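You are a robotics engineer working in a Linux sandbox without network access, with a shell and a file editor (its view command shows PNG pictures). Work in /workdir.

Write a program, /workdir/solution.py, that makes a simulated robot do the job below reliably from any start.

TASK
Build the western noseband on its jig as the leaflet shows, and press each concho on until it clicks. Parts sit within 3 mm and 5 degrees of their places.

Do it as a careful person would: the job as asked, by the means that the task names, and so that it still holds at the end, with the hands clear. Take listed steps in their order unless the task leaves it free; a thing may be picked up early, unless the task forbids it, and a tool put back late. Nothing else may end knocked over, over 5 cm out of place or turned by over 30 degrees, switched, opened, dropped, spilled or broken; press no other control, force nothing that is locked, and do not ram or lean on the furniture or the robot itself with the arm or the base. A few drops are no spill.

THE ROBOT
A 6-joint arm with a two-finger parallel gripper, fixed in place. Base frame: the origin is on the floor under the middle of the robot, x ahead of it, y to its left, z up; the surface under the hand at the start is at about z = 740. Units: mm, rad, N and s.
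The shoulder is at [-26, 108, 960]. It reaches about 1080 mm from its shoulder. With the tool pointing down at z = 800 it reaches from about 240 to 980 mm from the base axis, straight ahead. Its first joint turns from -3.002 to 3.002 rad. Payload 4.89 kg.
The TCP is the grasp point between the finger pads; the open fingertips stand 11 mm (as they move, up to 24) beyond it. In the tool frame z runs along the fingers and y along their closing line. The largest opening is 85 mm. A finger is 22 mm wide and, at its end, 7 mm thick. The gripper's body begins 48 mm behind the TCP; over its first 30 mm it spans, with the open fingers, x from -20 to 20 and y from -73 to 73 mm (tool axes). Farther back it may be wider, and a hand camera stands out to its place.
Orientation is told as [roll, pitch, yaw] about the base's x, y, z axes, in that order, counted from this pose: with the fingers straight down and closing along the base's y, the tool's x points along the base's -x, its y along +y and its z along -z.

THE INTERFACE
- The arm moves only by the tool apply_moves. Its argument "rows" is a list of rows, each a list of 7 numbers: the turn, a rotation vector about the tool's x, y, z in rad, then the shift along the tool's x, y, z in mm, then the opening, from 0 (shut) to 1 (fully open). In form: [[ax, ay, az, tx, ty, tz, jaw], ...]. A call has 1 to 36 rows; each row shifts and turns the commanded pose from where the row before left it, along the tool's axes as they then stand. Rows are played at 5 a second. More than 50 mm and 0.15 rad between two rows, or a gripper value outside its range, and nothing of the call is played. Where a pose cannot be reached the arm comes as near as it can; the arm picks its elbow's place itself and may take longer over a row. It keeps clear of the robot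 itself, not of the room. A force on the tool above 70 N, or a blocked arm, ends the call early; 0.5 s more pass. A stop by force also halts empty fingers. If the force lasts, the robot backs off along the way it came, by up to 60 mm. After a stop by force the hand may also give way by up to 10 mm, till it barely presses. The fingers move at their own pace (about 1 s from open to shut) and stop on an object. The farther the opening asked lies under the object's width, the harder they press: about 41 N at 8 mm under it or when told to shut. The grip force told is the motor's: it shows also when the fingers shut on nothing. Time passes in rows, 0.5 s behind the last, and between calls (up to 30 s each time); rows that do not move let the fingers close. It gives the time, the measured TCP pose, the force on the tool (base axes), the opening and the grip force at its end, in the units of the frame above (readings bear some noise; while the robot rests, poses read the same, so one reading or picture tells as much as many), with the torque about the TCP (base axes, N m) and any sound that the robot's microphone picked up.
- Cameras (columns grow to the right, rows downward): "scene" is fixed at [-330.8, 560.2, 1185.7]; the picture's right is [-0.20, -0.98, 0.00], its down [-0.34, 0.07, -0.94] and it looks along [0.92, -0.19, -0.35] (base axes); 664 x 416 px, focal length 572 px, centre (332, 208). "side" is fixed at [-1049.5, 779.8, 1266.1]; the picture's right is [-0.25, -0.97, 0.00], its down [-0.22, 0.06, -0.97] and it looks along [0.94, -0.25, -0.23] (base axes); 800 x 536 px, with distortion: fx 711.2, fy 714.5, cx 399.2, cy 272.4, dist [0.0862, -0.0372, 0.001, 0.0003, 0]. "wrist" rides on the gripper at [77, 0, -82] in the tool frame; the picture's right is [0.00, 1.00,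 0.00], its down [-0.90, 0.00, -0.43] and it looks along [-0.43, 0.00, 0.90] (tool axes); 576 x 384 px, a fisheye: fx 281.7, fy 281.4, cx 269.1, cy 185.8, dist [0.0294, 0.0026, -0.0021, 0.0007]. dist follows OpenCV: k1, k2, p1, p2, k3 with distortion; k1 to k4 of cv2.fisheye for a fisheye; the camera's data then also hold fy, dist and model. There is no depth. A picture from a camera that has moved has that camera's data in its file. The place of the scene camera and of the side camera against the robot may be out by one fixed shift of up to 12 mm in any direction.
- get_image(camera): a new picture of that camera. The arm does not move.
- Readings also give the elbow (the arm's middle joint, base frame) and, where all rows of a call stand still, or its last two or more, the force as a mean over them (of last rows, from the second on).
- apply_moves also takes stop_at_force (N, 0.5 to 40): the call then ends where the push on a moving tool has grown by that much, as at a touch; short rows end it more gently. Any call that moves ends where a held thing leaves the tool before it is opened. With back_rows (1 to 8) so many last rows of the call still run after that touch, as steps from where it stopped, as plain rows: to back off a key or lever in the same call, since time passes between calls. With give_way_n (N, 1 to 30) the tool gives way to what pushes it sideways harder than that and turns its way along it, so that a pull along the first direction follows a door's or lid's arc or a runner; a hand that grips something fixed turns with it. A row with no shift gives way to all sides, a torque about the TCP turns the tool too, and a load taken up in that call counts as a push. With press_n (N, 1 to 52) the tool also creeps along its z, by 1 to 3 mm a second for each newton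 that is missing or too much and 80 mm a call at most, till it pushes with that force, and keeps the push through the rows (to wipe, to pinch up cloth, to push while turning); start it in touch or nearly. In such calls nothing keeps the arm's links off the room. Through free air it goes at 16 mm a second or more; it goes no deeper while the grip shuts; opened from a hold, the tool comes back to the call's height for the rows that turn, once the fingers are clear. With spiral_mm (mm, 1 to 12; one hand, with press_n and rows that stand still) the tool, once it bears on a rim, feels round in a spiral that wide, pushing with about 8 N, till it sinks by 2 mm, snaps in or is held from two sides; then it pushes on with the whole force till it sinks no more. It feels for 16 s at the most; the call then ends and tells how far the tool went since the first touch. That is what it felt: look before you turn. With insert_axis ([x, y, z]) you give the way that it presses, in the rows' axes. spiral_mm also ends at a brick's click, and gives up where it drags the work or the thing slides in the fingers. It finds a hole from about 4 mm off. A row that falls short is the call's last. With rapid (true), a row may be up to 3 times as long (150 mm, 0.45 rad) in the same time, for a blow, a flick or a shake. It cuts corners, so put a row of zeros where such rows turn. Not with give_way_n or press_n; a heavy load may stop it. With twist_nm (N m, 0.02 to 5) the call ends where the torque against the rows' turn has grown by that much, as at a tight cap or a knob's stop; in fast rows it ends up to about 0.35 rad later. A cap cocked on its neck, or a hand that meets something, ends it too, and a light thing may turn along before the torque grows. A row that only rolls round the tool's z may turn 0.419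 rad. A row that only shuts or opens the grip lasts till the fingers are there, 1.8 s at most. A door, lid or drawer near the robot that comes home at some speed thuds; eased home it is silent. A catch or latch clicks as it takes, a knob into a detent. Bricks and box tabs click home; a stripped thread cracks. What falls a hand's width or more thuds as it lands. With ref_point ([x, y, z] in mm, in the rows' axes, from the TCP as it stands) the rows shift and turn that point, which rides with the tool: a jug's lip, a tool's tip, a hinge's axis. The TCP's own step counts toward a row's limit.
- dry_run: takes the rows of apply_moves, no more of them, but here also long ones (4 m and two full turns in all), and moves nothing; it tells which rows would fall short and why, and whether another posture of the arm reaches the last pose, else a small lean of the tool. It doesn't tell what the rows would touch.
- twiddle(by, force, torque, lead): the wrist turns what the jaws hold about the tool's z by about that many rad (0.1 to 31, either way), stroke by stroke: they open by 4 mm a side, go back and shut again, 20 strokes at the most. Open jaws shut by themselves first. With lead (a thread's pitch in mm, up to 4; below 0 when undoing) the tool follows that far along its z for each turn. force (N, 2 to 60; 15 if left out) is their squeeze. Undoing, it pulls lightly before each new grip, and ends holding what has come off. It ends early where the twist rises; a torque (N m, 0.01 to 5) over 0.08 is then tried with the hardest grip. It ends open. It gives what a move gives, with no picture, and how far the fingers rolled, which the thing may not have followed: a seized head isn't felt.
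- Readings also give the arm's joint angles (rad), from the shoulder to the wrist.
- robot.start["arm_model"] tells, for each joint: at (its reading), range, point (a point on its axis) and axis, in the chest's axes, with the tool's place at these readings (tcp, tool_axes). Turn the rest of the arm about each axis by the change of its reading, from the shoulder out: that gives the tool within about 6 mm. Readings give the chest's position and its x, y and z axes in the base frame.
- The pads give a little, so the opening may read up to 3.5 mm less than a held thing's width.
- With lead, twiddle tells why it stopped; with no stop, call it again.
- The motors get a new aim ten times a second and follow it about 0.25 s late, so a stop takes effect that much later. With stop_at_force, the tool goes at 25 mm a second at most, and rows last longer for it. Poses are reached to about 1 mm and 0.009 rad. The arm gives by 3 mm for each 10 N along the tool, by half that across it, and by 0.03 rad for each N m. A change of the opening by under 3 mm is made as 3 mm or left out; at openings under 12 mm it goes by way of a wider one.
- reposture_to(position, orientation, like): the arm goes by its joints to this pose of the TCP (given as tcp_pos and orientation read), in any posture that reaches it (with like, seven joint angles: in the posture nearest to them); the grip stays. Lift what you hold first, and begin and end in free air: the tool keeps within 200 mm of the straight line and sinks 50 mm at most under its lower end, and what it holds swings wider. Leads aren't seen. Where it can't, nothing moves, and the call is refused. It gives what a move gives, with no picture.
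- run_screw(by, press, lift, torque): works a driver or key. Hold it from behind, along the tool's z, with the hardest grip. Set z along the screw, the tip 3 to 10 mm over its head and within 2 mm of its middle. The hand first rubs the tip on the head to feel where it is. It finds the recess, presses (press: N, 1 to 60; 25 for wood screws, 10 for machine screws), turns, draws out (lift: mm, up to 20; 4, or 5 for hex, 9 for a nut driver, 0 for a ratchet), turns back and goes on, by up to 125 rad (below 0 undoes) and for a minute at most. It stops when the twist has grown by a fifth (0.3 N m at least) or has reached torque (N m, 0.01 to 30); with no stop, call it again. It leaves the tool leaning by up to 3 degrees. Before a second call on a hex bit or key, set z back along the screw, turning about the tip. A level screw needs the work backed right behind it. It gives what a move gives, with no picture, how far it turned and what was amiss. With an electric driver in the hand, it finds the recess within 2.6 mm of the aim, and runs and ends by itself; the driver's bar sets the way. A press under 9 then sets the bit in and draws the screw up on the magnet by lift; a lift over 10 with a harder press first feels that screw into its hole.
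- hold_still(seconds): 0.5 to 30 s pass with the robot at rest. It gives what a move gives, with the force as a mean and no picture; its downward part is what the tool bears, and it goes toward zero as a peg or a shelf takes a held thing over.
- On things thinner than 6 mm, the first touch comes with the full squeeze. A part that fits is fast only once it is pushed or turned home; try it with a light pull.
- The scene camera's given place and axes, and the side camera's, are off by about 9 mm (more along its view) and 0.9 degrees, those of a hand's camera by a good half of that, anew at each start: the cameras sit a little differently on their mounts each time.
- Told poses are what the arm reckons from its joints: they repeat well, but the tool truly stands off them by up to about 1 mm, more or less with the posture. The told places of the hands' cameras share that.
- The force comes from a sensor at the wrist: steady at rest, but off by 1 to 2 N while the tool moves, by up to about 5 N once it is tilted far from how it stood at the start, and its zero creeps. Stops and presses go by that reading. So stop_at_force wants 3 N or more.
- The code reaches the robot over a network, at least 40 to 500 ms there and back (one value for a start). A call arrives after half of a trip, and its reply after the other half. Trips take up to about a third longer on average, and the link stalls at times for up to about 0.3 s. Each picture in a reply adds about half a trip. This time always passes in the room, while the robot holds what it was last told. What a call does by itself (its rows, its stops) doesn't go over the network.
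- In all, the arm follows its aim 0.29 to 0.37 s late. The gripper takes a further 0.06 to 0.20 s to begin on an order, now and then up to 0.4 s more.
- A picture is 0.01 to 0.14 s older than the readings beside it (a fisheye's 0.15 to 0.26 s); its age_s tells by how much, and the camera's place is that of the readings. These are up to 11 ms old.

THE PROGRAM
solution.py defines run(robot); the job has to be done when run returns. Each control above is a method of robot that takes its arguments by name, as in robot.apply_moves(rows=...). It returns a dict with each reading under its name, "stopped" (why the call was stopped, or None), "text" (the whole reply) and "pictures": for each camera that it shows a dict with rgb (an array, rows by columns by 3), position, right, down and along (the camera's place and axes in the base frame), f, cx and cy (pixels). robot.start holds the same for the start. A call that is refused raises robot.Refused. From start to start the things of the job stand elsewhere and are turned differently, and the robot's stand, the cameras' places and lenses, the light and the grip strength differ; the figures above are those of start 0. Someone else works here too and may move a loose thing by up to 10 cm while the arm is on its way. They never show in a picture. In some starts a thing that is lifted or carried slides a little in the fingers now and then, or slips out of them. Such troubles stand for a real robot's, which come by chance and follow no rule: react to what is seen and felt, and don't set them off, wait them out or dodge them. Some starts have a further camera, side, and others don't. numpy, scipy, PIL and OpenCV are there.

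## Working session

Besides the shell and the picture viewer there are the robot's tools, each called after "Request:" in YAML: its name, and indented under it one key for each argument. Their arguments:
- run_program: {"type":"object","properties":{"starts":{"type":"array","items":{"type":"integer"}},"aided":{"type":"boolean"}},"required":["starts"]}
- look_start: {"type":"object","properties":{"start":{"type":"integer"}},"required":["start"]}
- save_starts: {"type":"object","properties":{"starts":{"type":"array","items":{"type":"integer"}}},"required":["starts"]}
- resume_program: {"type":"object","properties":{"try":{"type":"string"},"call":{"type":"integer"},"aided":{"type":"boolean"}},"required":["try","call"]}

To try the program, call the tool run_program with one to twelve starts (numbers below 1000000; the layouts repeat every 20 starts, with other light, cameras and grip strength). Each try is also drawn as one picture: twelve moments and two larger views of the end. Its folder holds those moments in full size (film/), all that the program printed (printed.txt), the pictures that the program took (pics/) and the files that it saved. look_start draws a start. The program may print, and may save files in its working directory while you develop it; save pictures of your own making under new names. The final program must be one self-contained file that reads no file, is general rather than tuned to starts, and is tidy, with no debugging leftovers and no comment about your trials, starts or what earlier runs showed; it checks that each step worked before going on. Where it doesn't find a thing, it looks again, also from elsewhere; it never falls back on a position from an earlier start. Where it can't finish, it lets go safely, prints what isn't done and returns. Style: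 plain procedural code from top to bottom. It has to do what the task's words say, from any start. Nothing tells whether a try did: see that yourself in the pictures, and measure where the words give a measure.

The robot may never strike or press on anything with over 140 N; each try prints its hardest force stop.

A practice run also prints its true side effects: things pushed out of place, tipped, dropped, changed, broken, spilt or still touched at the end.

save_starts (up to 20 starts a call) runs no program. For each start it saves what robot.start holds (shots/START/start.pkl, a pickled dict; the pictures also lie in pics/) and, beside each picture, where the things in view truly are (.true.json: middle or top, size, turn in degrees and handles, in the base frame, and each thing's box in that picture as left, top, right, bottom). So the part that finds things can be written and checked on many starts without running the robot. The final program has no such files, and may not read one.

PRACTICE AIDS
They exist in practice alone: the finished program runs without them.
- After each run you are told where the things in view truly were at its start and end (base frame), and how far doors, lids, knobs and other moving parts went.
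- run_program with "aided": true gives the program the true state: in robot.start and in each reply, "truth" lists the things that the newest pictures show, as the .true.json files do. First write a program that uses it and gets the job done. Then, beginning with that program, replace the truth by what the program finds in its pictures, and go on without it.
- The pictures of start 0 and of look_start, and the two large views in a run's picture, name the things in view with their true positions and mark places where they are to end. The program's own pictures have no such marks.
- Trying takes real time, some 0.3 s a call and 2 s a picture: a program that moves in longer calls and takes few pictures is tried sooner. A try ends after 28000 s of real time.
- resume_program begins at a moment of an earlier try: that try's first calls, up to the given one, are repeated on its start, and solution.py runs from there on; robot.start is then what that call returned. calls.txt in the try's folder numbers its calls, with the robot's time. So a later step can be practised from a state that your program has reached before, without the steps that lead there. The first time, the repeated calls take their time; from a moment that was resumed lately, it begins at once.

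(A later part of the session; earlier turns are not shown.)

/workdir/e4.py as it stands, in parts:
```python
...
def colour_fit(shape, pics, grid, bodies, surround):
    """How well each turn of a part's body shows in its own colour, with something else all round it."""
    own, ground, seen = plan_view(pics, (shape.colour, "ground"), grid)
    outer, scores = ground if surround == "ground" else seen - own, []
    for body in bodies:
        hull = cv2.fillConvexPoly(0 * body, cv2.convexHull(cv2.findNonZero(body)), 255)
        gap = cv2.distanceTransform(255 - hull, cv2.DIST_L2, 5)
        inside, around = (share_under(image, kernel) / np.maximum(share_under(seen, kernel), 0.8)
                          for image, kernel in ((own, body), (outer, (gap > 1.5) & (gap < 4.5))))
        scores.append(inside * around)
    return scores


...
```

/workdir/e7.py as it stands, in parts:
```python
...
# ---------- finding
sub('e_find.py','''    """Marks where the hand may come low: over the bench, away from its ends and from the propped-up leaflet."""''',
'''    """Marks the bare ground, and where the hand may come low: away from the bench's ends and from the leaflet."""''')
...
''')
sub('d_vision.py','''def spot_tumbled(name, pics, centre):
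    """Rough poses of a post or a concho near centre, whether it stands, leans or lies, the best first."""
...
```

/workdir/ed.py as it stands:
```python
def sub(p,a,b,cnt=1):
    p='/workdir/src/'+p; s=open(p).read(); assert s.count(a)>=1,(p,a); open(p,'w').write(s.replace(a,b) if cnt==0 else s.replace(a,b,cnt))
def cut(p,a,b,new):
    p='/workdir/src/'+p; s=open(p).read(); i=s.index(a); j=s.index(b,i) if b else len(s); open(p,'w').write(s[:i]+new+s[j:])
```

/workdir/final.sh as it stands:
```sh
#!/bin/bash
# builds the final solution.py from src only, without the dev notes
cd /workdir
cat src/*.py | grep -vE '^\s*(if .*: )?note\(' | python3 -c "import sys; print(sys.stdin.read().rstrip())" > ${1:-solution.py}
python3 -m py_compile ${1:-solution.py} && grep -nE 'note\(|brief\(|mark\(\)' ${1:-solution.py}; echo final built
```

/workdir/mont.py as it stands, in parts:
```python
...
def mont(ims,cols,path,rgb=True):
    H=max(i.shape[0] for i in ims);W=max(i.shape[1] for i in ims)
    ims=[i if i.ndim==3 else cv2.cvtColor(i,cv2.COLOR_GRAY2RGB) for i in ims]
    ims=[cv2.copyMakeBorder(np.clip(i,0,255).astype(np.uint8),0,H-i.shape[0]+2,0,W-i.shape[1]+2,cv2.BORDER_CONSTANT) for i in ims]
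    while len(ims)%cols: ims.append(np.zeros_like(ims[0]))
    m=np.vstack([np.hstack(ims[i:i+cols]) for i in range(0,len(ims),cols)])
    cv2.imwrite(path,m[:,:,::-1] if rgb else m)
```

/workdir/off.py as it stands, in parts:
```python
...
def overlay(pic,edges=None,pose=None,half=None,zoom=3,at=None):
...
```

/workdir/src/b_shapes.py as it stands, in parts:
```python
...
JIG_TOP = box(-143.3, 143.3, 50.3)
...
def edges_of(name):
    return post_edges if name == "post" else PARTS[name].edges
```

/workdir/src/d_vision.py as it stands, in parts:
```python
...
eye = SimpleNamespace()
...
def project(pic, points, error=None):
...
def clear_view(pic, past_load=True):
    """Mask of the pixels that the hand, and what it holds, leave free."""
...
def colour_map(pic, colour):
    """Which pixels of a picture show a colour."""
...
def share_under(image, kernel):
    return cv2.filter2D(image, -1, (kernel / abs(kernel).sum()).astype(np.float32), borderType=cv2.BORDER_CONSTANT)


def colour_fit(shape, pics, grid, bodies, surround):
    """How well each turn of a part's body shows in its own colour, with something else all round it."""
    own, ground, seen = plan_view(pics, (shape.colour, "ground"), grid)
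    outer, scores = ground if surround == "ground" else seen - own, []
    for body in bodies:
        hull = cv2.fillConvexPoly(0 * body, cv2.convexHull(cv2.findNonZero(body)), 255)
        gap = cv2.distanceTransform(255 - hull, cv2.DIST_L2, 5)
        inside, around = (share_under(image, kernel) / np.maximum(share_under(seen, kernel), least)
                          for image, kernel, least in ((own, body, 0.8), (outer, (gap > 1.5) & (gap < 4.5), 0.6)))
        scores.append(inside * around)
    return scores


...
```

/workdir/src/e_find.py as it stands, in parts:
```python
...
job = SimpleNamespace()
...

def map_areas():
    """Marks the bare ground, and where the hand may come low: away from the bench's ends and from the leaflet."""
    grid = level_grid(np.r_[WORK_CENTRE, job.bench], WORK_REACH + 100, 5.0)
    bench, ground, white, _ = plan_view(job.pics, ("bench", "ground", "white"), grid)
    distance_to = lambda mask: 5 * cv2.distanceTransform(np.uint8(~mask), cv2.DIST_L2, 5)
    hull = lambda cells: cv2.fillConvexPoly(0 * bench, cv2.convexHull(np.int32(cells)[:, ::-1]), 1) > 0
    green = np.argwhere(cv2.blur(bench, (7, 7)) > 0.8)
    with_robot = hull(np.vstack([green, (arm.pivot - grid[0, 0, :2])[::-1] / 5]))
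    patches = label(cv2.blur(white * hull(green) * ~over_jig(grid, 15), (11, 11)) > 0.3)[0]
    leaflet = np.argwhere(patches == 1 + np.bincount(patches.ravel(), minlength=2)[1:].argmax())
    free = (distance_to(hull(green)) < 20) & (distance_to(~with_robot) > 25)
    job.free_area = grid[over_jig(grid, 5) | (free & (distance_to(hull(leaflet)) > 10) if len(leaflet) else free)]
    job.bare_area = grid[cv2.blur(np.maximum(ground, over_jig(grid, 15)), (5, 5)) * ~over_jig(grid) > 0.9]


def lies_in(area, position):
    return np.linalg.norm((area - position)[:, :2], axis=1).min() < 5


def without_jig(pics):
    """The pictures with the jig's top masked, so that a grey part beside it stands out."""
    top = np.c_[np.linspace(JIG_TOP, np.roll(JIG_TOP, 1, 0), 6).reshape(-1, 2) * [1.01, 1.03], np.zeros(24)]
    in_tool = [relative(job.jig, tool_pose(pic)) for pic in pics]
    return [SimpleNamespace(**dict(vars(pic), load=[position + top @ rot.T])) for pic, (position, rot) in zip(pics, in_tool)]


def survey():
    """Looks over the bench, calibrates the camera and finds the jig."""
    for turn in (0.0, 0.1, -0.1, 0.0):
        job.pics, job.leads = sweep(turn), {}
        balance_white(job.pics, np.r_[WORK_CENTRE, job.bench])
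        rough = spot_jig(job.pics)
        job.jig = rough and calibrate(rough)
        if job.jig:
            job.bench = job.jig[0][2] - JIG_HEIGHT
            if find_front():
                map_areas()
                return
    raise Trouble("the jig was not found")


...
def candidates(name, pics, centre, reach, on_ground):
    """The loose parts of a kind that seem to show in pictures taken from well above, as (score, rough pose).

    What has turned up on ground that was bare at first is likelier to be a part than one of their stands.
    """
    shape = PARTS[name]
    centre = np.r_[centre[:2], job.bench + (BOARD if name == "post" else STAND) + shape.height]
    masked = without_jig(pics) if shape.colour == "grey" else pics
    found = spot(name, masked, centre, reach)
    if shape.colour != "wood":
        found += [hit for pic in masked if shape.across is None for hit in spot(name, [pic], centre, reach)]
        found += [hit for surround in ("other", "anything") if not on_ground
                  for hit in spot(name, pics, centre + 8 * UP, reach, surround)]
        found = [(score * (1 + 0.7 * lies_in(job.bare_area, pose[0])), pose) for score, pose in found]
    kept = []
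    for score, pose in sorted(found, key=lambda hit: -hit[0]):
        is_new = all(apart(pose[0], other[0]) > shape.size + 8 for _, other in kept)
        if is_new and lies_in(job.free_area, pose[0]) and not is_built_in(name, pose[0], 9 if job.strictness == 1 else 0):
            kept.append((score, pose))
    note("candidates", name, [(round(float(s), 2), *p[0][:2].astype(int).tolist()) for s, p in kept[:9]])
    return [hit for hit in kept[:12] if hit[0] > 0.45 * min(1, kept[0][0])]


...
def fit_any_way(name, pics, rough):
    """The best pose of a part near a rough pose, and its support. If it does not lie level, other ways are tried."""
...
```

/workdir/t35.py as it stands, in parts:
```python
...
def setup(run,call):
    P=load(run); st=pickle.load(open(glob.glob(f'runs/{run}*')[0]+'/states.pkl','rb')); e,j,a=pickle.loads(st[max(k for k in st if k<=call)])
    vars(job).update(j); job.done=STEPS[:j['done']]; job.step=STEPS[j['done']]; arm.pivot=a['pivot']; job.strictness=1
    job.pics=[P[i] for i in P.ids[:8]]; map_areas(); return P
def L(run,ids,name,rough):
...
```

```bash
cd /workdir && cat src/f_handle.py src/g_job.py
```

```text
# ---------------------------------------------------------------- picking and placing

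# Other ways to try when a grip is blocked: a turn for a round part, a shift along the part for the rest.
GRIP_VARIANTS = ((0, 0), (-1.5, 9), (0.8, -9), (-0.8, 17), (0.4, -17), (-1.15, 0))
# How far the hand follows a leaning part, as the sines of its pitch and its roll.
MOST_LEAN = np.array([0.42, 0.27])


def grip_yaw(step, pose, variant=0):
    """The tool's yaw for picking a part that suits both the place where it lies and the place where it goes."""
    shape, here, yaw, seat = PARTS[step.name], heading(pose[0]), twist_of(pose[1]), seat_of(step)
    if shape.across is None:
        wanted = lean_way(pose[1]) + np.pi if lean_of(pose[1]) > (0.3 if step.name == "post" else 0.14) else here
        return nearest_yaw(yaw + shape.period / 2, shape.period, wanted + GRIP_VARIANTS[variant][0])
    turn = wrap(yaw_of(seat[1]) - yaw, shape.period)
    options = [yaw + (-1) ** variant * shape.across + side for side in (np.pi / 2, -np.pi / 2)]
    return min(options, key=lambda option: wrap(option - here) ** 2 + 2 * wrap(option + turn - heading(seat[0])) ** 2)


def grip_on(step, pose, variant):
    """Where the fingertips go for one way of gripping a part, and the tool's axes, about square to the part."""
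    shape, facing = PARTS[step.name], turn_z(grip_yaw(step, pose, variant))
    lean = np.clip(pose[1][:, 2] @ facing[:, :2], -MOST_LEAN, MOST_LEAN)
    rot = facing @ swing(np.r_[lean, np.sqrt(1 - lean @ lean)]) @ HAND_DOWN
    if step.name == "post":
        return pose[0] + 8 * pose[1][:, 2] - 5 * rot[:, 0], rot
    shift = 0 if shape.across is None else GRIP_VARIANTS[variant][1] * min(1, shape.size / 100)
    return pose[0] + pose[1] @ [shape.grip_x, 0, 1.5 if "concho" in step.name else -2.3] + shift * rot[:, 0], rot


def in_the_way(tips, rot, width):
    """How many points of the jig, and of what is built on it, the open fingers would meet."""
    points = np.vstack([body_of("jig", job.jig)] + [body_of(step.name, seat_of(step)) for step in job.done])
    along, across, depth = ((points - tips) @ rot).T
    return np.sum((abs(along) < 13) & (abs(abs(across) - width / 2 - 7) < 9) & (depth < -3.8))


def within_reach(tips, rot):
    """The tool's axes, pitched no more than the arm needs to get its fingertips to a place."""
    if apart(tips, arm.pivot) < 870:
        return rot
    outward = flat(heading(tips))
    for pitch in np.sign(rot[:, 0] @ outward) * np.radians([0, 4, 8, 12, 16, 20, 25, 30, 35]):
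        pitched = rot @ Rotation.from_euler("y", pitch).as_matrix()
        if reachable(tips + 4 * outward + 50 * UP, pitched):
            return pitched
    raise Trouble("a part lies out of reach")


def outline_in_hand(name, grip):
    """Points round a held part in the tool's frame, to keep it out of the search for other things."""
    shape = PARTS[name]
    outline = cv2.convexHull(shape.outline.astype(np.float32))[:, 0]
    outline = outline[::max(1, len(outline) // 24)]
    outline = outline + 2 * np.sign(outline)
    return np.vstack([grip[0] + np.c_[outline, np.full(len(outline), z)] @ grip[1].T for z in (-1, shape.height + 1)])


def grasp(name, pose, tips, rot, margin, deeper=0.0, slack=3.5, span=None):
    """Shuts the fingers with their tips at a place and lifts. Returns the part's pose in the tool's frame.

    The tips go so much deeper if nothing stops them, and may be stopped short by slack.
    With span, the part's extent between the fingers, any hold on it will do.
    """
    width, give = (span, span - 2.5) if span else (PARTS[name].width, 3.5)
    place = tips - finger_reach(width) * rot[:, 2]
    above = place - (18.5 + slack) * rot[:, 2]
    travel(np.r_[above[:2], max(above[2], job.bench + 70)], rot, width + 2 * margin, rest=0)
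    if feel_down(above, 20, 4, 0) is not None:
        raise Mishap("something is in the way of the fingers")
    settle(above, 0.8, 1)
    short = feel_down(place - deeper * UP, 5, 4, deeper + slack)
    if short is None:
        settle(place - deeper * UP, 0.6, 2)
    elif short > deeper + slack:
        raise Mishap("something is in the way of the fingers")
    elif deeper:
        move(arm.position + 0.5 * UP, rest=1)
    move(opening=0)
    note("gripped", name, brief(), place, short)
    if not -give < arm.reading["gripper_width"] - width < 2.5:
        release(margin)
        raise Mishap("the fingers missed the part")
    grip = relative(pose, measured())
    grip[0][1] -= (grip[0] + grip[1] @ [PARTS[name].grip_x, 0, 10 * (name == "post")])[1]
    arm.load, arm.origin = [outline_in_hand(name, grip)], (arm.position, arm.rot)
    move(arm.position + 14 * UP, step=7)
    return grip


def pick(step, pose):
    """Takes a part that lies about level."""
    variants = np.roll(np.arange(len(GRIP_VARIANTS)), -job.blocked)
    ways = [grip_on(step, pose, variant) for variant in variants]
    tips, rot = min(ways, key=lambda way: in_the_way(*way, PARTS[step.name].width) + round(10 * abs(way[1][2, 1])))
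    rot = within_reach(tips, rot)
    if step.name == "post":
        tips[2] = max(tips[2], job.bench + BOARD + 1.5)
        return grasp(step.name, pose, tips, rot, 9)
    on_stand = lean_of(pose[1]) < 0.04 and abs(pose[0][2] - job.bench - STAND) < 3.5 and not over_jig(pose[0], 20)
    return grasp(step.name, pose, tips, rot, 7, deeper=0 if on_stand else 5 if "strap" in step.name else 2)


def pick_fallen_post(pose):
    """Takes a post by its shank, clear of the flange, with its tip toward the camera."""
    position, axis, ahead = pose[0], pose[1][:, 2], flat(lean_way(pose[1]))
    flange = FLANGE @ pose[1].T
    lowest = min(flange[:, 2].min(), 20 * axis[2] - 0.7)
    level = max(min(7 * axis[2], 16 * axis[2]) - 2.5, lowest)
    edge = (flange[flange[:, 2] > level - 2] @ ahead).max(initial=-20) + 1.5
    tips = position + level * UP + max(edge + 11, 12 * axis @ ahead) * ahead
    return grasp("post", pose, tips, pointing(lean_way(pose[1]) + np.pi), 5, deeper=4 * (level == lowest))


def pick_fallen_concho(name, pose):
    """Takes a concho across its rim, with its face toward the camera as far as the bench allows."""
    middle = pose[0] + 2.75 * pose[1][:, 2]
    ground = (pose[0] + solids_of(name)[0][0] @ pose[1].T)[:, 2].min()
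    if lean_of(pose[1]) < np.radians(160):
        tips = np.r_[middle[:2], max(middle[2] - 4, ground + 1)]
        return grasp(name, pose, tips, pointing(lean_way(pose[1]) + np.pi), 6)
    yaw = heading(middle) + GRIP_VARIANTS[job.blocked % len(GRIP_VARIANTS)][0]
    tips = np.r_[middle[:2], ground + 5.5] + 6.5 * flat(yaw)
    return grasp(name, pose, tips, pointing(yaw, np.radians(-30)), 6, deeper=4)


def release(margin):
    arm.load = []
    move(opening=arm.reading["gripper_width"] + 2 * margin, rest=1)


def carry(position, rot):
    move(np.r_[arm.position[:2], max(position[2], arm.position[2])], step=15)
    move(position, rot, step=22, rest=2)


def put_back():
    """Sets the held part down where it was taken from."""
    position, rot = arm.origin
    carry(np.r_[position[:2], max(arm.position[2], job.bench + 75)], rot)
    feel_down(position - 10 * UP, 5, 4, 14)
    release(6)


def set_aside(grip, pitch):
    """Sets the held part down in the clear, with the hand pitched that far. Returns about where it lies."""
    yaw = heading(job.spot) + LOW_YAW * (pitch > 0)
    carry(job.spot + (50 + finger_reach(0)) * UP, pointing(yaw))
    rot = pointing(yaw, pitch)
    place = job.spot - rot @ grip[0] * [1, 1, 0] - (arm.load[0] @ rot[2]).min() * UP
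    move(place + 25 * UP, rot, step=10, rest=1)
    feel_down(place - 15 * UP, 3, 4, 21)
    note("stand", measured()[0] - place, arm.reading["force"])
    release(6 if arm.reading["gripper_width"] < 10 else 3)
    move(arm.position - 20 * rot[:, 2] + 25 * UP, step=10)
    move(np.r_[arm.position[:2], job.bench + 85], pointing(yaw + 0.8))
    return job.spot, np.eye(3)


def turn_up(step, pose):
    """Takes a part that has fallen over, turns it toward upright and sets it down. Returns about where it lies."""
    job.spot = clear_spot() if job.spot is None else job.spot
    if step.name == "post":
        grip = pick_fallen_post(pose)
    else:
        grip = pick_fallen_concho(step.name, pose) if "concho" in step.name else pick(step, pose)
    face = grip[1][:, 2]
    return set_aside(grip, np.clip(nearest_yaw(np.arctan2(face[0], -face[2]), 2 * np.pi, 1.0) - 0.3, 0, np.radians(68)))


def clutter(pics, points):
    """How much of the time the pictures show something other than bare ground at some points on the bench or a board."""
    colour = "bench" if points[0, 2] < job.bench + BOARD / 2 else "ground"
    bare, shown = np.array([[sample(image, project(pic, points)[None]) for image in (colour_map(pic, colour), clear_view(pic))]
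                            for pic in pics]).swapaxes(0, 1)
    return 1 - (bare * shown).sum() / max(shown.sum(), 1)


def roomy_grips(name, pose, pics):
    """Ways to get the fingers round a part from straight above, as (tips, axes, slack, span), the roomiest first."""
    body, middle = body_of(name, pose), pose[0] + 3 * pose[1][:, 2]
    lowest = body[:, 2].min() - job.bench
    ground = job.bench + (BOARD if lowest > BOARD - 2.5 else 0)
    middle[2] = max(ground, job.bench + lowest - 2.3)
    yaws, shifts = heading(middle) + np.radians(np.arange(-90, 90, 10)), (0, 4, -4, 7.5, -7.5)
    if "strap" in name:
        yaws, shifts = [nearest_yaw(twist_of(pose[1]), np.pi, heading(middle))], (45, -45, 75, -75, 100, -100, 122, -122)
    finger = np.array([[x, y, 0] for x in np.arange(-12, 13, 2) for y in np.arange(1, 13, 2)])
    ways = []
    for yaw in yaws:
        for shift in shifts:
            rot = pointing(yaw)
            along, across, depth = ((body - middle) @ rot).T
            near, between = abs(along - shift) < max(13, 50 - abs(shift)), abs(along - shift) < 11
            span, tips = np.ptp(across[near]), middle + rot @ [shift, (across[near].min() + across[near].max()) / 2, 0]
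            feet = np.vstack([(finger + [0, span / 2 + 2, 0]) * side for side in (1, -1)]) @ rot.T + np.r_[tips[:2], ground]
            cost = in_the_way(tips, rot, span) + (40 * clutter(pics, feet) if lowest < JIG_HEIGHT - 3 else 0)
            slack = max(3.5, -depth[between].min(initial=0) - 5)
            ways.append((cost + 2 * abs(shift) / max(shifts) + span / 20, tips, rot, slack, span))
    ways.sort(key=lambda way: way[0])
    note("roomy", [(round(w[0], 1), round(np.degrees(yaw_of(w[2] @ HAND_DOWN))), round(w[3]), round(w[4])) for w in ways[:4]])
    return [way[1:] for way in ways]


def pull_clear(step, pose):
    """Moves a part that lies too close to something else for its usual grip. Returns about where it lies."""
    pics = [look_at(pose[0], heading(pose[0]) + turn, 90 + PARTS[step.name].size, FULL_OPEN) for turn in (-2.2, -0.7, 0.7, 2.2)]
    ways = roomy_grips(step.name, pose, pics)
    tips, rot, slack, span = ways[job.blocked // 3 * (1 if "strap" in step.name else 5) % len(ways)]
    if "strap" not in step.name and job.spot is None:
        job.spot = clear_spot()
    grip = grasp(step.name, pose, tips, within_reach(tips, rot), 4, 3, slack, span)
    job.blocked += 1
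    if "strap" not in step.name:
        return set_aside(grip, 0)
    edge = np.c_[np.arange(-60, 61, 3), np.zeros((41, 2))] @ rot.T + np.r_[pose[0][:2], job.bench]
    crowding = lambda side: clutter(pics, edge + 52 * side) + 2 * over_jig(edge + 52 * side).mean()
    away = 35 * min((rot[:, 1], -rot[:, 1]), key=crowding)
    move(arm.position + away, step=7)
    feel_down(arm.position - 25 * UP, 5, 4, 25)
    release(4)
    return pose[0] + 0.7 * away, pose[1]


def tool_for(step, grip):
    """The tool's pose that puts a held part on its seat, at the handiest yaw that the part's symmetry allows."""
    position, rot = seat_of(step)
    wanted = heading(position) if step.name == "post" else nearest_yaw(yaw_of(rot), np.pi, heading(position))
    if "strap" in step.name:
        wanted = 0.75 * attitude(arm.position, arm.rot)[2] + 0.25 * heading(position)
    rot = rot @ grip[1].T
    yaw = twist_of(rot @ HAND_DOWN)
    rot = turn_z(nearest_yaw(yaw, PARTS[step.name].period, wanted) - yaw) @ rot
    return position - rot @ grip[0], rot


def check_grip(name, pic, grip):
    """Measures how a part sits in the fingers now; a slide or a pivot is believed only where it fits clearly better."""
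    tool, turn = tool_pose(pic), 0.04 if PARTS[name].period else 0
    spreads = [1, 0.3, 0.6, 0.005, 0.015, turn], [4.5, 0.4, 4, 0.005, 0.015, turn], [4.5, 0.4, 4, 0.02, 0.15, 2 * turn]
    fits = [fit_pose([pic], edges_of(name), compose(tool, grip), spread, tool[1], past_load=False) for spread in spreads]
    best = np.argmax([support[0] - doubt for (_, support), doubt in zip(fits, (0, 0.12, 0.2))])
    new = relative(fits[best][0], tool)
    note("in hand", best, new[0] - grip[0], np.degrees(Rotation.from_matrix(new[1] @ grip[1].T).as_rotvec()), np.array([f[1][0] for f in fits]))
    if fits[best][1][0] < 0.3 or new[0][2] < grip[0][2] - 4 or lean_of(new[1] @ grip[1].T) > FALLEN:
        raise Mishap("the part has slid too far in the fingers")
    return new


def hover_over(step, grip):
    """Carries a part to just above its seat and makes sure of the jig and of the grip. Returns the grip."""
    goal, rot = tool_for(step, grip)
    over = goal + (27 - step.height) * UP
    if "strap" in step.name and apart(over, arm.position) > 20:
        carry(over - 60 * flat(heading(over)), arm.rot)
        move(rot=rot)
    carry(over, rot)
    pic = look()
    if not jig_is_still(pic):
        raise Mishap("the jig was moved")
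    return check_grip(step.name, pic, grip)


def lower_onto(step, goal, rot, offsets):
    """Lowers a held part into its pocket or over its post, at each offset in turn. Tells whether it got there."""
    entry = 5.5 if step.name == "post" else 19.5 - step.height
    enough = 2.0 if step.name == "post" else max(3.6, 14 - step.height)
    for along, across in offsets:
        aim = goal + rot @ [along, across, 0]
        move(aim + entry * UP, rot, step=10, rest=1)
        settle(aim + entry * UP)
        short = feel_down(aim - 5 * UP, 4, 7, 5 + min(enough, 4.5))
        note("down", (measured()[0] - goal) @ rot)
        if short is None or short < 5 + enough:
            return True
    return False


def place(step, grip):
    """Brings a held part to its seat and lets go of it there."""
    for offsets in ([(0, 0)], [(0, 0), (1.5, 0), (-1.5, 0)], [(0, 1.3), (0, -1.3), (3, 0), (-3, 0)]):
        if lower_onto(step, *tool_for(step, hover_over(step, grip)), offsets):
            release(7)
            return
    raise Mishap("the part does not go onto its seat")


def press_home(seat):
    """Presses a concho that sits on its post with the shut fingers, till it clicks or is all the way down."""
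    home = seat[0] + (PARTS["star concho"].height + finger_reach(0)) * UP
    travel(home + 25 * UP, pointing(heading(home)), opening=0)
    move(home + 9 * UP, step=10, rest=1)
    settle(home + 9 * UP, 0.6, 2)
    for force in (20, 35):
        if not arm.clicked:
            move(home - 16 * UP, step=4, touch=force)
            note("press home", force, measured()[0] - home, arm.clicked)
    arm.clicked |= measured()[0][2] < home[2] + 0.8


def is_seated(step, pose):
    shift, turn = relative(pose, seat_of(step))
    twist = wrap(twist_of(turn), PARTS[step.name].period) if PARTS[step.name].period else 0
    most_twist, most_lean = np.radians((2.5, 12) if "concho" in step.name else (3.5, 4))
    if np.hypot(*shift[:2]) < 9: note("seated?", shift, np.degrees(twist), np.degrees(lean_of(turn)))
    return (np.hypot(*shift[:2]) < 2.2 and abs(shift[2]) < (2 if step.name == "post" else 4.8)
            and abs(twist) < most_twist and lean_of(turn) < most_lean)


# ---------------------------------------------------------------- the job

def look_again(step, expected):
    yaw = attitude(arm.position, arm.rot)[2]
    return examine(step.name, expected, (yaw, beside(yaw, expected[0])))


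def fit_part(step, again=False):
    """Carries out one step of the leaflet; again, if its part has been on its seat before."""
    job.step, job.blocked, job.spot, job.strictness, arm.clicked = step, 0, None, 1.0, False
    pose, near = (look_again(step, seat_of(step)), seat_of(step)[0]) if again else (None, None)
    concho = "concho" in step.name
    for _ in range(20):
        try:
            if arm.load:
                put_back()
                find_jig_again()
            pose = pose or find(step, near)
            near, seat = pose[0], seat_of(step)
            if concho and arm.clicked and apart(near, seat[0]) < 3:
                return
            if is_seated(step, pose):
                if not concho:
                    return
                press_home(seat)
                pose = look_again(step, seat)
            elif job.blocked % 3 == 2 or lean_of(pose[1]) > FALLEN:
                expected = pull_clear(step, pose) if job.blocked % 3 == 2 else turn_up(step, pose)
                near, pose = expected[0], look_again(step, expected)
            else:
                place(step, pick(step, pose))
                near, pose = seat[0], look_again(step, seat)
        except Mishap as mishap:
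            print(f"{step.name}: {mishap}")
            note("MISHAP", mishap)
            pose = None
            if arm.lost is not None:
                near, arm.lost = arm.lost, None
                move(opening=PARTS[step.name].width + 14, rest=1)
            elif not arm.load:
                job.blocked += 1
    raise Trouble(f"the {step.name} could not be fitted")


def doubtful_parts():
    """Looks over the jig. Returns the steps whose parts lie uppermost but do not plainly show on their seats."""
    for _ in range(2):
        position, rot = job.jig
        across = nearest_yaw(yaw_of(rot) + np.pi / 2, np.pi, heading(position))
        pics = [look_at(position + shift * rot[:, 0] + 10 * flat(across), across, 100, FULL_OPEN) for shift in (-75, 0, 75)]
        if jig_is_still(pics[1]):
            break
        find_jig_again()
    doubtful = []
    for step in {step.along: step for step in sorted(job.done, key=STEPS.index)}.values():
        pic, turn = pics[1 + np.sign(step.along)], 0.08 if PARTS[step.name].period else 0
        pose, support = fit_pose([pic], edges_of(step.name), seat_of(step), [0.7, 0.7, 0.7, 0, 0, turn])
        note("check", step.name, support, colour_share(pic, step.name, pose))
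        if support[0] < 0.35 or colour_share(pic, step.name, pose) < 0.4 or not is_seated(step, pose):
            doubtful.append(step)
    return doubtful


def check_layer():
    """Fits again what has moved since it was placed, before the next layer covers it."""
    for _ in range(2):
        doubtful = doubtful_parts()
        if not doubtful:
            return
        job.done = [step for step in job.done if step not in doubtful]
        for step in doubtful:
            note("----", step)
            fit_part(step, again=True)
            job.done.append(step)


def build():
    for step in STEPS:
        if step.name in ("black strap", "natural rosette", "star concho"):
            check_layer()
        note("----", step); mark()
        fit_part(step)
        job.done.append(step)


def withdraw():
    """Sets down whatever is still held and lifts the hand clear."""
    for _ in range(3):
        try:
            if arm.load:
                put_back()
            travel(np.r_[arm.position[:2], job.bench + 200])
            return
        except (Mishap, arm.robot.Refused) as trouble:
            print(f"While withdrawing: {trouble}")


def run(robot):
    wake(robot)
    job.bench, job.done, job.emptied = BENCH_Z, [], []
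    try:
        survey()
        build()
        print("The noseband is complete.")
    except (Trouble, Mishap, robot.Refused) as trouble:
        print(f"Stopped: {trouble}. Not done:", ", ".join(step.name for step in STEPS if step not in job.done))
    withdraw()
```

```bash
cd /workdir && cat devhead.py xfull.py xdrop.py x6.py off.py n.sh ed.py show.py steps.py; ls runs | tail -30; df -h . | tail -1; nproc
```

```text
# ======== dev only
import pickle, time
np.set_printoptions(linewidth=250, suppress=True, precision=2)
_log = open("notes.txt", "w"); _pics = []; _calls = [0]
def note(*a):
    s = " ".join(f"{x:.2f}" if isinstance(x, (float, np.floating)) else str(x) for x in a)
    _log.write(f"[{_calls[0]}] {s}\n"); _log.flush()
_STD = ('t','tcp_pos','orientation','force','wrist_torque','gripper_width','grasp_force','joint angles','elbow','chest position','chest axes',"joints allow a turn about the tool's z of",'mean force')
def brief(r=None):
    r = r or arm.reading
    return f"{np.array(r['tcp_pos']) + arm.bias} o{r['orientation']} F{r['force']} w{r['gripper_width']}/{r['grasp_force']}"
class Spy:
    def __init__(self, robot): self._r = robot; self.start = robot.start; self.Refused = robot.Refused
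    def __getattr__(self, name):
        def f(**kw):
            r = getattr(self._r, name)(**kw); _calls[0] += 1
            if name == "get_image":
                c = dict(r["pictures"][kw["camera"]]); c["rgb"] = cv2.imencode(".png", c["rgb"])[1]
                _pics.append((_calls[0], c, {k: v for k, v in arm.reading.items() if k != "pictures"}))
            elif name != "dry_run":
                ex = [l for l in r["text"].split("\n") if l.split(":")[0] not in _STD]
                if ex: note("   !", brief(r), [e[:170] for e in ex])
            return r
        return f
def dump():
    pickle.dump((_pics, vars(eye)), open("log.pkl", "wb"))
    pickle.dump(_states, open("states.pkl", "wb"))
_states = {}
def mark():
    _states[_calls[0]] = pickle.dumps((vars(eye), {k: (len(v) if k == "done" else v) for k, v in vars(job).items() if k not in ("pics", "step")}, {k: v for k, v in vars(arm).items() if k not in ("robot", "reading")}))
def restore(robot, run, call):
    wake(robot); _calls[0] = call
    e, j, a = pickle.loads(pickle.load(open(f"/workdir/runs/{run}/states.pkl", "rb"))[call])
    vars(eye).update(e); vars(job).update(j); vars(arm).update(a); job.done = STEPS[:job.done]

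_run = run
def run(robot):
    try:
        _run(Spy(robot))
    finally: dump()
# dev: lets parts go at random points of the carry
_rng = np.random.default_rng()
_carry, _dropped = carry, set()
def carry(position, rot):
    if not arm.load or job.step in _dropped or apart(position, seat_of(job.step)[0]) > 75:
        return _carry(position, rot)
    _dropped.add(job.step)
    if _rng.random() > 0.6:
        return _carry(position, rot)
    move(np.r_[arm.position[:2], max(position[2], arm.position[2])], step=15)
    rows = rows_to(position, rot, 22) + 4 * [[0.0] * 7]
    k = int(_rng.integers(0, len(rows) - 3)) if _rng.random() < 0.6 else len(rows) - 4 - int(_rng.integers(0, 6))
    rows = [list(r) for r in rows[:max(k, 0) + 3]]
    for r in rows[max(k, 0):]: r[6] = min(1, (arm.reading["gripper_width"] + 12) / 85)
    for f in range(0, len(rows), 36): arm.reading = arm.robot.apply_moves(rows=rows[f:f + 36])
    arm.position, arm.rot = measured(); arm.opening = min(85, arm.reading["gripper_width"])
    arm.load, arm.lost = [], arm.position
    note("DROP", job.step.name, arm.position, relative((arm.position, np.eye(3)), job.jig)[0])
    raise Mishap("dropped on purpose")
_run = run
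def run(robot):
    global print
    print = lambda *a: (note("PRINT", *a), __import__("builtins").print(*a) if "purpose" not in a[0] and "missed" not in a[0] and "way" not in a[0] else 0)
    try: _run(Spy(robot))
    finally: dump()
import json
RUN, STATE, CALL, N, NEAR = json.load(open("/workdir/x6.json"))
def run(robot):
    global find
    robot = Spy(robot)
    try:
        restore(robot, RUN, STATE); _calls[0] = CALL
        arm.position, arm.rot = measured(); arm.opening = min(85, arm.reading["gripper_width"]); arm.load = []
        job.pics = []; job.leads[STEPS[len(job.done)].name] = []
        first, _find = [arm.position], find
        find = lambda step, near=None: _find(step, first.pop() if first else near)
        for step in STEPS[len(job.done):][:N]:
            note("----", step); fit_part(step); job.done.append(step)
        travel(np.r_[arm.position[:2], job.bench + 200])
    finally: dump()
import pickle,sys,time,glob
from mont import mont
exec(''.join(open(f).read() for f in sorted(glob.glob('/workdir/src/*.py'))))
np.set_printoptions(linewidth=200,suppress=True,precision=2)
def note(*a): print(*[f"{x:.2f}" if isinstance(x,(float,np.floating)) else x for x in a])
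_a=np.radians(25.5)
eye.mount=(np.array([77,0,-82.]),np.array([[0,-np.cos(_a),-np.sin(_a)],[1,0,0],[0,-np.sin(_a),np.cos(_a)]]))
class Lazy(dict):
    def __missing__(s,n):
        c,r=s.raw[n]; c=dict(c); c['rgb']=cv2.imdecode(c['rgb'],1)
        p=read_picture(c,r['gripper_width']); p.name=n; p.raw=c['rgb']; p.r=r; s[n]=p; return p
def load(run):
    run=glob.glob(f'/workdir/runs/{run}*')[0] if not glob.glob(f'/workdir/runs/{run}') else f'/workdir/runs/{run}'
    pics,e=pickle.load(open(run+'/log.pkl','rb')); vars(eye).update(e)
    P=Lazy(); P.raw={n:(c,r) for n,c,r in pics}; P.ids=[n for n,c,r in pics]
    return P
def loadlog(run):
    out=[]
    for n,c,r in pickle.load(open(f'/workdir/runs/{run}/log.pkl','rb')):
        p=read_picture(c,r['gripper_width']); p.name=n; p.raw=c['rgb']; p.r=r; out.append(p)
    return out
def overlay(pic,edges=None,pose=None,half=None,zoom=3,at=None):
    im=cv2.resize(pic.raw,None,fx=zoom,fy=zoom,interpolation=cv2.INTER_CUBIC)
    if edges is not None:
        px,n,sh=edges_in(pic,edges,pose); m=clear_view(pic)
        sh&=map_coordinates(m,px.T[::-1],order=0)>0
        for p in px[sh]:
            x,y=((p+.5)*zoom-.5).round().astype(int); im[y:y+1+(zoom>2),x:x+1+(zoom>2)]=(0,255,0)
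    if half:
        if at is None: at=pose[0] if pose is not None else tool_pose(pic)[0]+24*tool_pose(pic)[1][:,2]
        c=((project(pic,np.array(at,float))+.5)*zoom).astype(int); h=int(half*zoom); im=cv2.copyMakeBorder(im,h,h,h,h,0)[max(c[1],0):c[1]+2*h,max(c[0],0):c[0]+2*h]
    im=im[::-1,::-1].copy(); cv2.putText(im,str(pic.name),(3,14),0,.5,(255,255,0),1)
    return im
COL=dict(bench=(60,120,70),wood=(170,140,90),natural=(255,150,200),tan=(200,80,0),red=(255,0,0),teal=(0,255,255),grey=(128,128,128),brass=(255,255,0),white=(255,255,255),black=(0,0,0))
def labels(pic):
    colour_map(pic,'red'); m=pic.colours; im=np.zeros_like(pic.raw)
    for k,c in COL.items(): im[m[k]]=c
    v=clear_view(pic)==0; im[v]=(pic.raw[v]*.7+[0,0,70]).astype(np.uint8)
    return im[::-1,::-1]
#!/bin/bash
# n.sh run [grep pattern]
for d in /workdir/runs/$1*; do echo "== $(basename $d)"; sed 's/np.float64//g; s/array//g; s/  */ /g' $d/notes.txt | grep -v "force on the tool changed" | grep -E "${2:-.}" | cut -c1-${3:-170}; done
def sub(p,a,b,cnt=1):
    p='/workdir/src/'+p; s=open(p).read(); assert s.count(a)>=1,(p,a); open(p,'w').write(s.replace(a,b) if cnt==0 else s.replace(a,b,cnt))
def cut(p,a,b,new):
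    p='/workdir/src/'+p; s=open(p).read(); i=s.index(a); j=s.index(b,i) if b else len(s); open(p,'w').write(s[:i]+new+s[j:])
# show.py run ids... [h=half] [z=zoom] [c=cols]
from off import *
o=dict(a.split('=') for a in sys.argv[2:] if '=' in a); P=load(sys.argv[1])
ids=[P.ids[int(a)] if a[0]=='-' else min(P.ids,key=lambda i:abs(i-int(a))) for a in sys.argv[2:] if '=' not in a]
mont([overlay(P[i],half=float(o.get('h',0)),zoom=float(o.get('z',.7))) for i in ids],int(o.get('c',min(3,len(ids)))),'/workdir/v/a.png')
# steps.py run : one line per step that had a drop or a mishap
import sys,glob,re
for d in sorted(glob.glob(f'/workdir/runs/{sys.argv[1]}*')):
    print('==',d.split('/')[-1]); L=[l.replace('np.float64','').replace('array','') for l in open(d+'/notes.txt')]
    idx=[i for i,l in enumerate(L) if '----' in l]+[len(L)]
    for a,b in zip(idx,idx[1:]):
        S=L[a:b]; call=lambda l:int(re.match(r'\[(\d+)',l)[1])
        if not any('MISHAP' in l or 'stand' in l for l in S) and call(S[-1])-call(S[0])<50: continue
        o=[]
        for l in S:
            if 'DROP' in l: o.append('DROP@'+','.join(str(round(float(x))) for x in re.findall(r'-?\d+\.\d*',l)[3:5]))
            elif 'MISHAP' in l and 'purpose' not in l: o.append('!'+l.split('MISHAP ')[1].split()[-1 if 'finger' not in l else 2])
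            elif 'examine' in l:
                m=re.search(r'\(\(\[(.*?)\]\), \((.*?)\), \((.*?)\)\) (\S+) (\S+)',l)
                o.append('x' if not m or float(m[4])<.42 or float(m[5])<.4 else f"z{float(m[1].split(',')[2])-740:.0f}"+(f"L{float(m[3]):.0f}" if float(m[3]) else ''))
            elif 'stand' in l: o.append('UP')
            elif 'gripped' in l: o.append('g')
            elif 'jig again' in l: o.append('J')
        print(call(S[0]),re.search(r"name='(.*?)'",S[0])[1],call(S[-1])-call(S[0]),':',*o[:45])
020_start69
020_start71
021_start61
021_start68
021_start72
021_start73
021_start74
021_start75
022_start75
023_start74
023_start77
023_start78
023_start79
024_start81
024_start82
024_start89
025_start89
026_start82
027_start82
028_start83
028_start84
028_start86
029_start84
029_start87
029_start88
029_start90
030_start87
030_start91
030_start92
030_start93
/dev/vda        252G  6.5G   75G   8% /
2
```

```bash
cd /workdir && ./final.sh && cp solution.py v/final_pre_e8.py && time python3 t35.py
```

```text
final built
examine black rosette (array([505.15, 453.26, 755.13]), np.float64(15.3), np.float64(45.0)) 0.56 1.00
  -> True 9.3s
examine silver concho (array([266.  , 646.53, 764.66]), np.float64(-31.5), np.float64(91.0)) 0.26 0.42
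  -> False 6.4s
examine star concho (array([724.43, 362.51, 754.8 ]), np.float64(100.9), np.float64(0.0)) 0.22 0.57
  -> False 4.1s
candidates silver concho [(1.41, 379, 566), (1.4, 603, 329), (1.15, 643, 475), (1.13, 1048, 392), (1.02, 161, 829), (0.94, 342, 729), (0.93, 729, 308), (0.91, 424, 646), (0.9, 814, 219)]
5.254559755325317
[858, 860, 862, 864]
candidates silver concho [(0.78, 601, 349), (0.76, 644, 478), (0.75, 725, 308), (0.74, 643, 275), (0.53, 703, 451), (0.53, 464, 339), (0.53, 679, 479), (0.52, 632, 532), (0.49, 717, 436)]
candidates post [(0.95, 646, 70), (0.93, 233, 477), (0.93, 600, 210), (0.77, 149, 534), (0.7, 161, 618), (0.67, 193, 580), (0.64, 174, 510)]
candidates star concho [(1.0, 255, 698), (1.0, 643, 269), (0.93, 580, 136), (0.88, 130, 807), (0.88, 450, 609), (0.87, 154, 822), (0.85, 1030, 393), (0.84, 788, 373), (0.82, 102, 778)]
candidates silver concho [(1.02, 1052, 387), (1.02, 161, 829), (0.97, 721, 80), (0.94, 656, 146), (0.94, 576, 141), (0.9, 255, 690), (0.86, 452, 609), (0.86, 521, 656), (0.86, 98, 772)]
candidates dee clip [(0.89, 291, 549), (0.85, 213, 627), (0.75, 652, 273), (0.69, 249, 700), (0.67, 457, 614), (0.65, 296, 775), (0.64, 463, 154), (0.62, 585, 138), (0.59, 195, 419)]
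candidates black rosette [(0.8, 648, 271), (0.76, 450, 620), (0.73, 253, 698), (0.62, 305, 768), (0.52, 476, 136), (0.51, 338, 700), (0.47, 112, 508), (0.46, 185, 435), (0.42, 396, 708)]
candidates brass concho [(1.03, 159, 527), (0.9, 590, 216), (0.87, 201, 571), (0.86, 639, 75), (0.81, 170, 606), (0.81, 182, 502), (0.66, 230, 476)]
real	1m8.955s
user	1m20.544s
sys	0m4.636s
```

```bash
cd /workdir && cat > e8.py <<'EOF'
from ed import *
cut('e_find.py','def without_jig','def survey','''def without_jig(pics):
    """Copies of pictures in which the jig's top counts as ground, so that a grey part beside it stands out."""
    outline = np.linspace(JIG_TOP, np.roll(JIG_TOP, 1, 0), 6).reshape(-1, 2) * [1.01, 1.03]
    copies = []
    for pic in pics:
        corners = project(pic, job.jig[0] + outline @ job.jig[1][:, :2].T).round().astype(np.int32)
        top = cv2.fillConvexPoly(0 * clear_view(pic), cv2.convexHull(corners), 1) > 0
        colours = {colour: np.where(top, colour == "ground", colour_map(pic, colour)) for colour in ("ground", "grey", "white")}
        copies.append(SimpleNamespace(**dict(vars(pic), colours=colours)))
    return copies


''')
sub('d_vision.py','''        inside, around = (share_under(image, kernel) / np.maximum(share_under(seen, kernel), least)
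                          for image, kernel, least in ((own, body, 0.8), (outer, (gap > 1.5) & (gap < 4.5), 0.6)))
''','''        inside, around = (share_under(image, kernel) / np.maximum(share_under(seen, kernel), 0.8)
                          for image, kernel in ((own, body), (outer, (gap > 1.5) & (gap < 4.5))))
''')
sub('e_find.py','''        found = [(score * (1 + 0.7 * lies_in(job.bare_area, pose[0])), pose) for score, pose in found]
''','''        if pics is not job.first_pics:
            found = [(score * (1 + 0.7 * lies_in(job.bare_area, pose[0])), pose) for score, pose in found]
''')
sub('e_find.py','''                map_areas()
''','''                job.first_pics = job.pics
                map_areas()
''')
EOF
python3 e8.py && sed -i 's/k not in ("pics", "step")/k not in ("pics", "step", "first_pics")/' devhead.py && sed -i 's/; map_areas(); return P/; job.first_pics=job.pics; map_areas(); return P/' t35.py && time python3 t35.py
```

```text
examine black rosette (array([505.15, 453.26, 755.13]), np.float64(15.3), np.float64(45.0)) 0.56 1.00
  -> True 9.6s
examine silver concho (array([266.  , 646.53, 764.66]), np.float64(-31.5), np.float64(91.0)) 0.26 0.42
  -> False 4.4s
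examine star concho (array([724.43, 362.51, 754.8 ]), np.float64(100.9), np.float64(0.0)) 0.22 0.57
  -> False 3.1s
candidates silver concho [(1.41, 379, 566), (1.15, 605, 339), (1.03, 1048, 392), (0.94, 342, 729), (0.93, 729, 308), (0.91, 424, 646), (0.9, 814, 219), (0.9, 715, 200), (0.86, 580, 133)]
4.797715425491333
[858, 860, 862, 864]
candidates silver concho [(0.75, 725, 308), (0.74, 643, 275), (0.72, 641, 474), (0.61, 602, 348), (0.53, 703, 451), (0.53, 679, 479), (0.52, 632, 532), (0.51, 466, 342), (0.49, 717, 436)]
candidates post [(0.95, 646, 70), (0.93, 233, 477), (0.93, 600, 210), (0.77, 149, 534), (0.7, 161, 618), (0.67, 193, 580), (0.64, 174, 510)]
candidates star concho [(1.0, 255, 698), (1.0, 643, 269), (0.93, 580, 136), (0.75, 219, 625), (0.72, 294, 547), (0.69, 450, 609), (0.64, 297, 768), (0.61, 718, 79), (0.6, 656, 144)]
candidates silver concho [(0.97, 721, 80), (0.94, 656, 146), (0.92, 580, 137), (0.9, 255, 690), (0.8, 454, 607), (0.76, 639, 274), (0.74, 216, 623), (0.74, 294, 546), (0.67, 294, 770)]
candidates dee clip [(0.89, 291, 549), (0.85, 213, 627), (0.75, 652, 273), (0.69, 249, 700), (0.67, 457, 614), (0.65, 296, 775), (0.62, 585, 138), (0.5, 465, 151)]
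candidates black rosette [(0.8, 648, 271), (0.76, 450, 620), (0.73, 253, 698), (0.62, 305, 768), (0.42, 479, 136), (0.4, 429, 640), (0.39, 401, 705), (0.39, 130, 490), (0.38, 185, 430)]
candidates brass concho [(0.9, 590, 216), (0.86, 639, 75), (0.66, 230, 476), (0.6, 159, 527), (0.51, 201, 571), (0.49, 162, 609), (0.48, 182, 502)]
real	1m0.108s
user	1m11.560s
sys	0m3.786s
```

```bash
cd /workdir && cat > t36.py <<'EOF'
from t35 import *
P=setup('030_start92',965)
pics=[P[965],P[967]]
pose,s=fit_any_way('silver concho',pics,(np.array([268,646,749.]),np.eye(3)))
print(pose,s)
ims=[]
for p in pics:
    ims+= [overlay(p,half=50,zoom=4,at=pose[0]),overlay(p,edges_of('silver concho'),pose,half=50,zoom=4)]
mont(ims,4,'/workdir/v/a.png')
EOF
python3 t36.py; ./n.sh 030_start92 . 150 | awk -F'[][]' '$2>900 && $2<990' | head -50
```

```text
(array([266.  , 646.53, 764.66]), array([[-0.04,  0.48, -0.87],
       [-0.03,  0.87,  0.48],
       [ 1.  ,  0.04, -0.02]])) 0.26271938738749245
[901] press home 20 [ 1.29 0.74 -0.02] True
[906] examine silver concho (([586.65, 548.51, 772.81]), (-124.3), (0.0)) 0.68 1.00
[906] ---- Step(name='silver concho', along=60, height=12)
[910] examine silver concho (([779.93, 160.36, 757.05]), (12.6), (0.0)) 0.72 1.00
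[916] gripped silver concho [780.31 160.37 782.47] o[0.002, -0.002, -0.038] F[0.0, 0.4, 0.5] w24.8/23.7 [779.93 160.36 782.21] None
[919] DROP silver concho [547.71 418.17 812.47] [69.17 42.4 52.47]
[919] PRINT silver concho: dropped on purpose
[919] MISHAP dropped on purpose
[924] candidates silver concho [(0.97, 570, 392), (0.94, 591, 559), (0.76, 703, 353), (0.51, 551, 512), (0.5, 491, 484), (0.5, 613, 513), (0.5, 545, 5
[928] examine silver concho (([572.5 , 392.07, 746.91]), (-180.0), (180.0)) 0.77 0.96
[936] clear spot [267.95 647.18 744.5 ] 53.59 True
[940] felt 21.13 [0.8, 0.3, 2.9]
[941] felt 21.03 [0.2, -0.3, 3.4]
[941] PRINT silver concho: something is in the way of the fingers
[941] MISHAP something is in the way of the fingers
[946] candidates silver concho [(0.95, 639, 223), (0.95, 586, 557), (0.95, 571, 390), (0.75, 704, 351), (0.54, 709, 229), (0.52, 547, 560), (0.5, 486,
[950] examine silver concho (([572.25, 392.13, 747.2 ]), (170.0), (180.0)) 0.74 0.94
[953] felt 3.91 [1.2, 0.3, 3.6]
[955] gripped silver concho [567.53 397.82 766.11] o[0.002, -0.527, -0.848] F[0.9, 0.1, 3.1] w24.8/23.7 [568.72 396.13 765.2 ] 3.91
[960] felt 14.16 [0.0, 0.3, -1.9]
[960] stand [ 0.12 0.8 -0.84] [0.0, 0.3, -1.9]
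[967] examine silver concho (([267.52, 645.67, 762.9 ]), (16.1), (94.5)) 0.38 0.76
[971] candidates silver concho [(0.83, 282, 794), (0.75, 409, 673), (0.69, 325, 647), (0.67, 249, 721), (0.53, 344, 731), (0.39, 356, 816), (0.37, 251
[975] examine silver concho (([331.91, 652.75, 753.62]), (103.8), (103.4)) 0.37 0.98
[979] examine silver concho (([247.94, 727.85, 754.42]), (19.8), (87.2)) 0.32 0.98
[983] examine silver concho (([286.7 , 807.03, 748.35]), (42.4), (0.0)) 0.23 0.94
[987] examine silver concho (([416.38, 676.78, 755.01]), (101.4), (171.2)) 0.31 0.95
```

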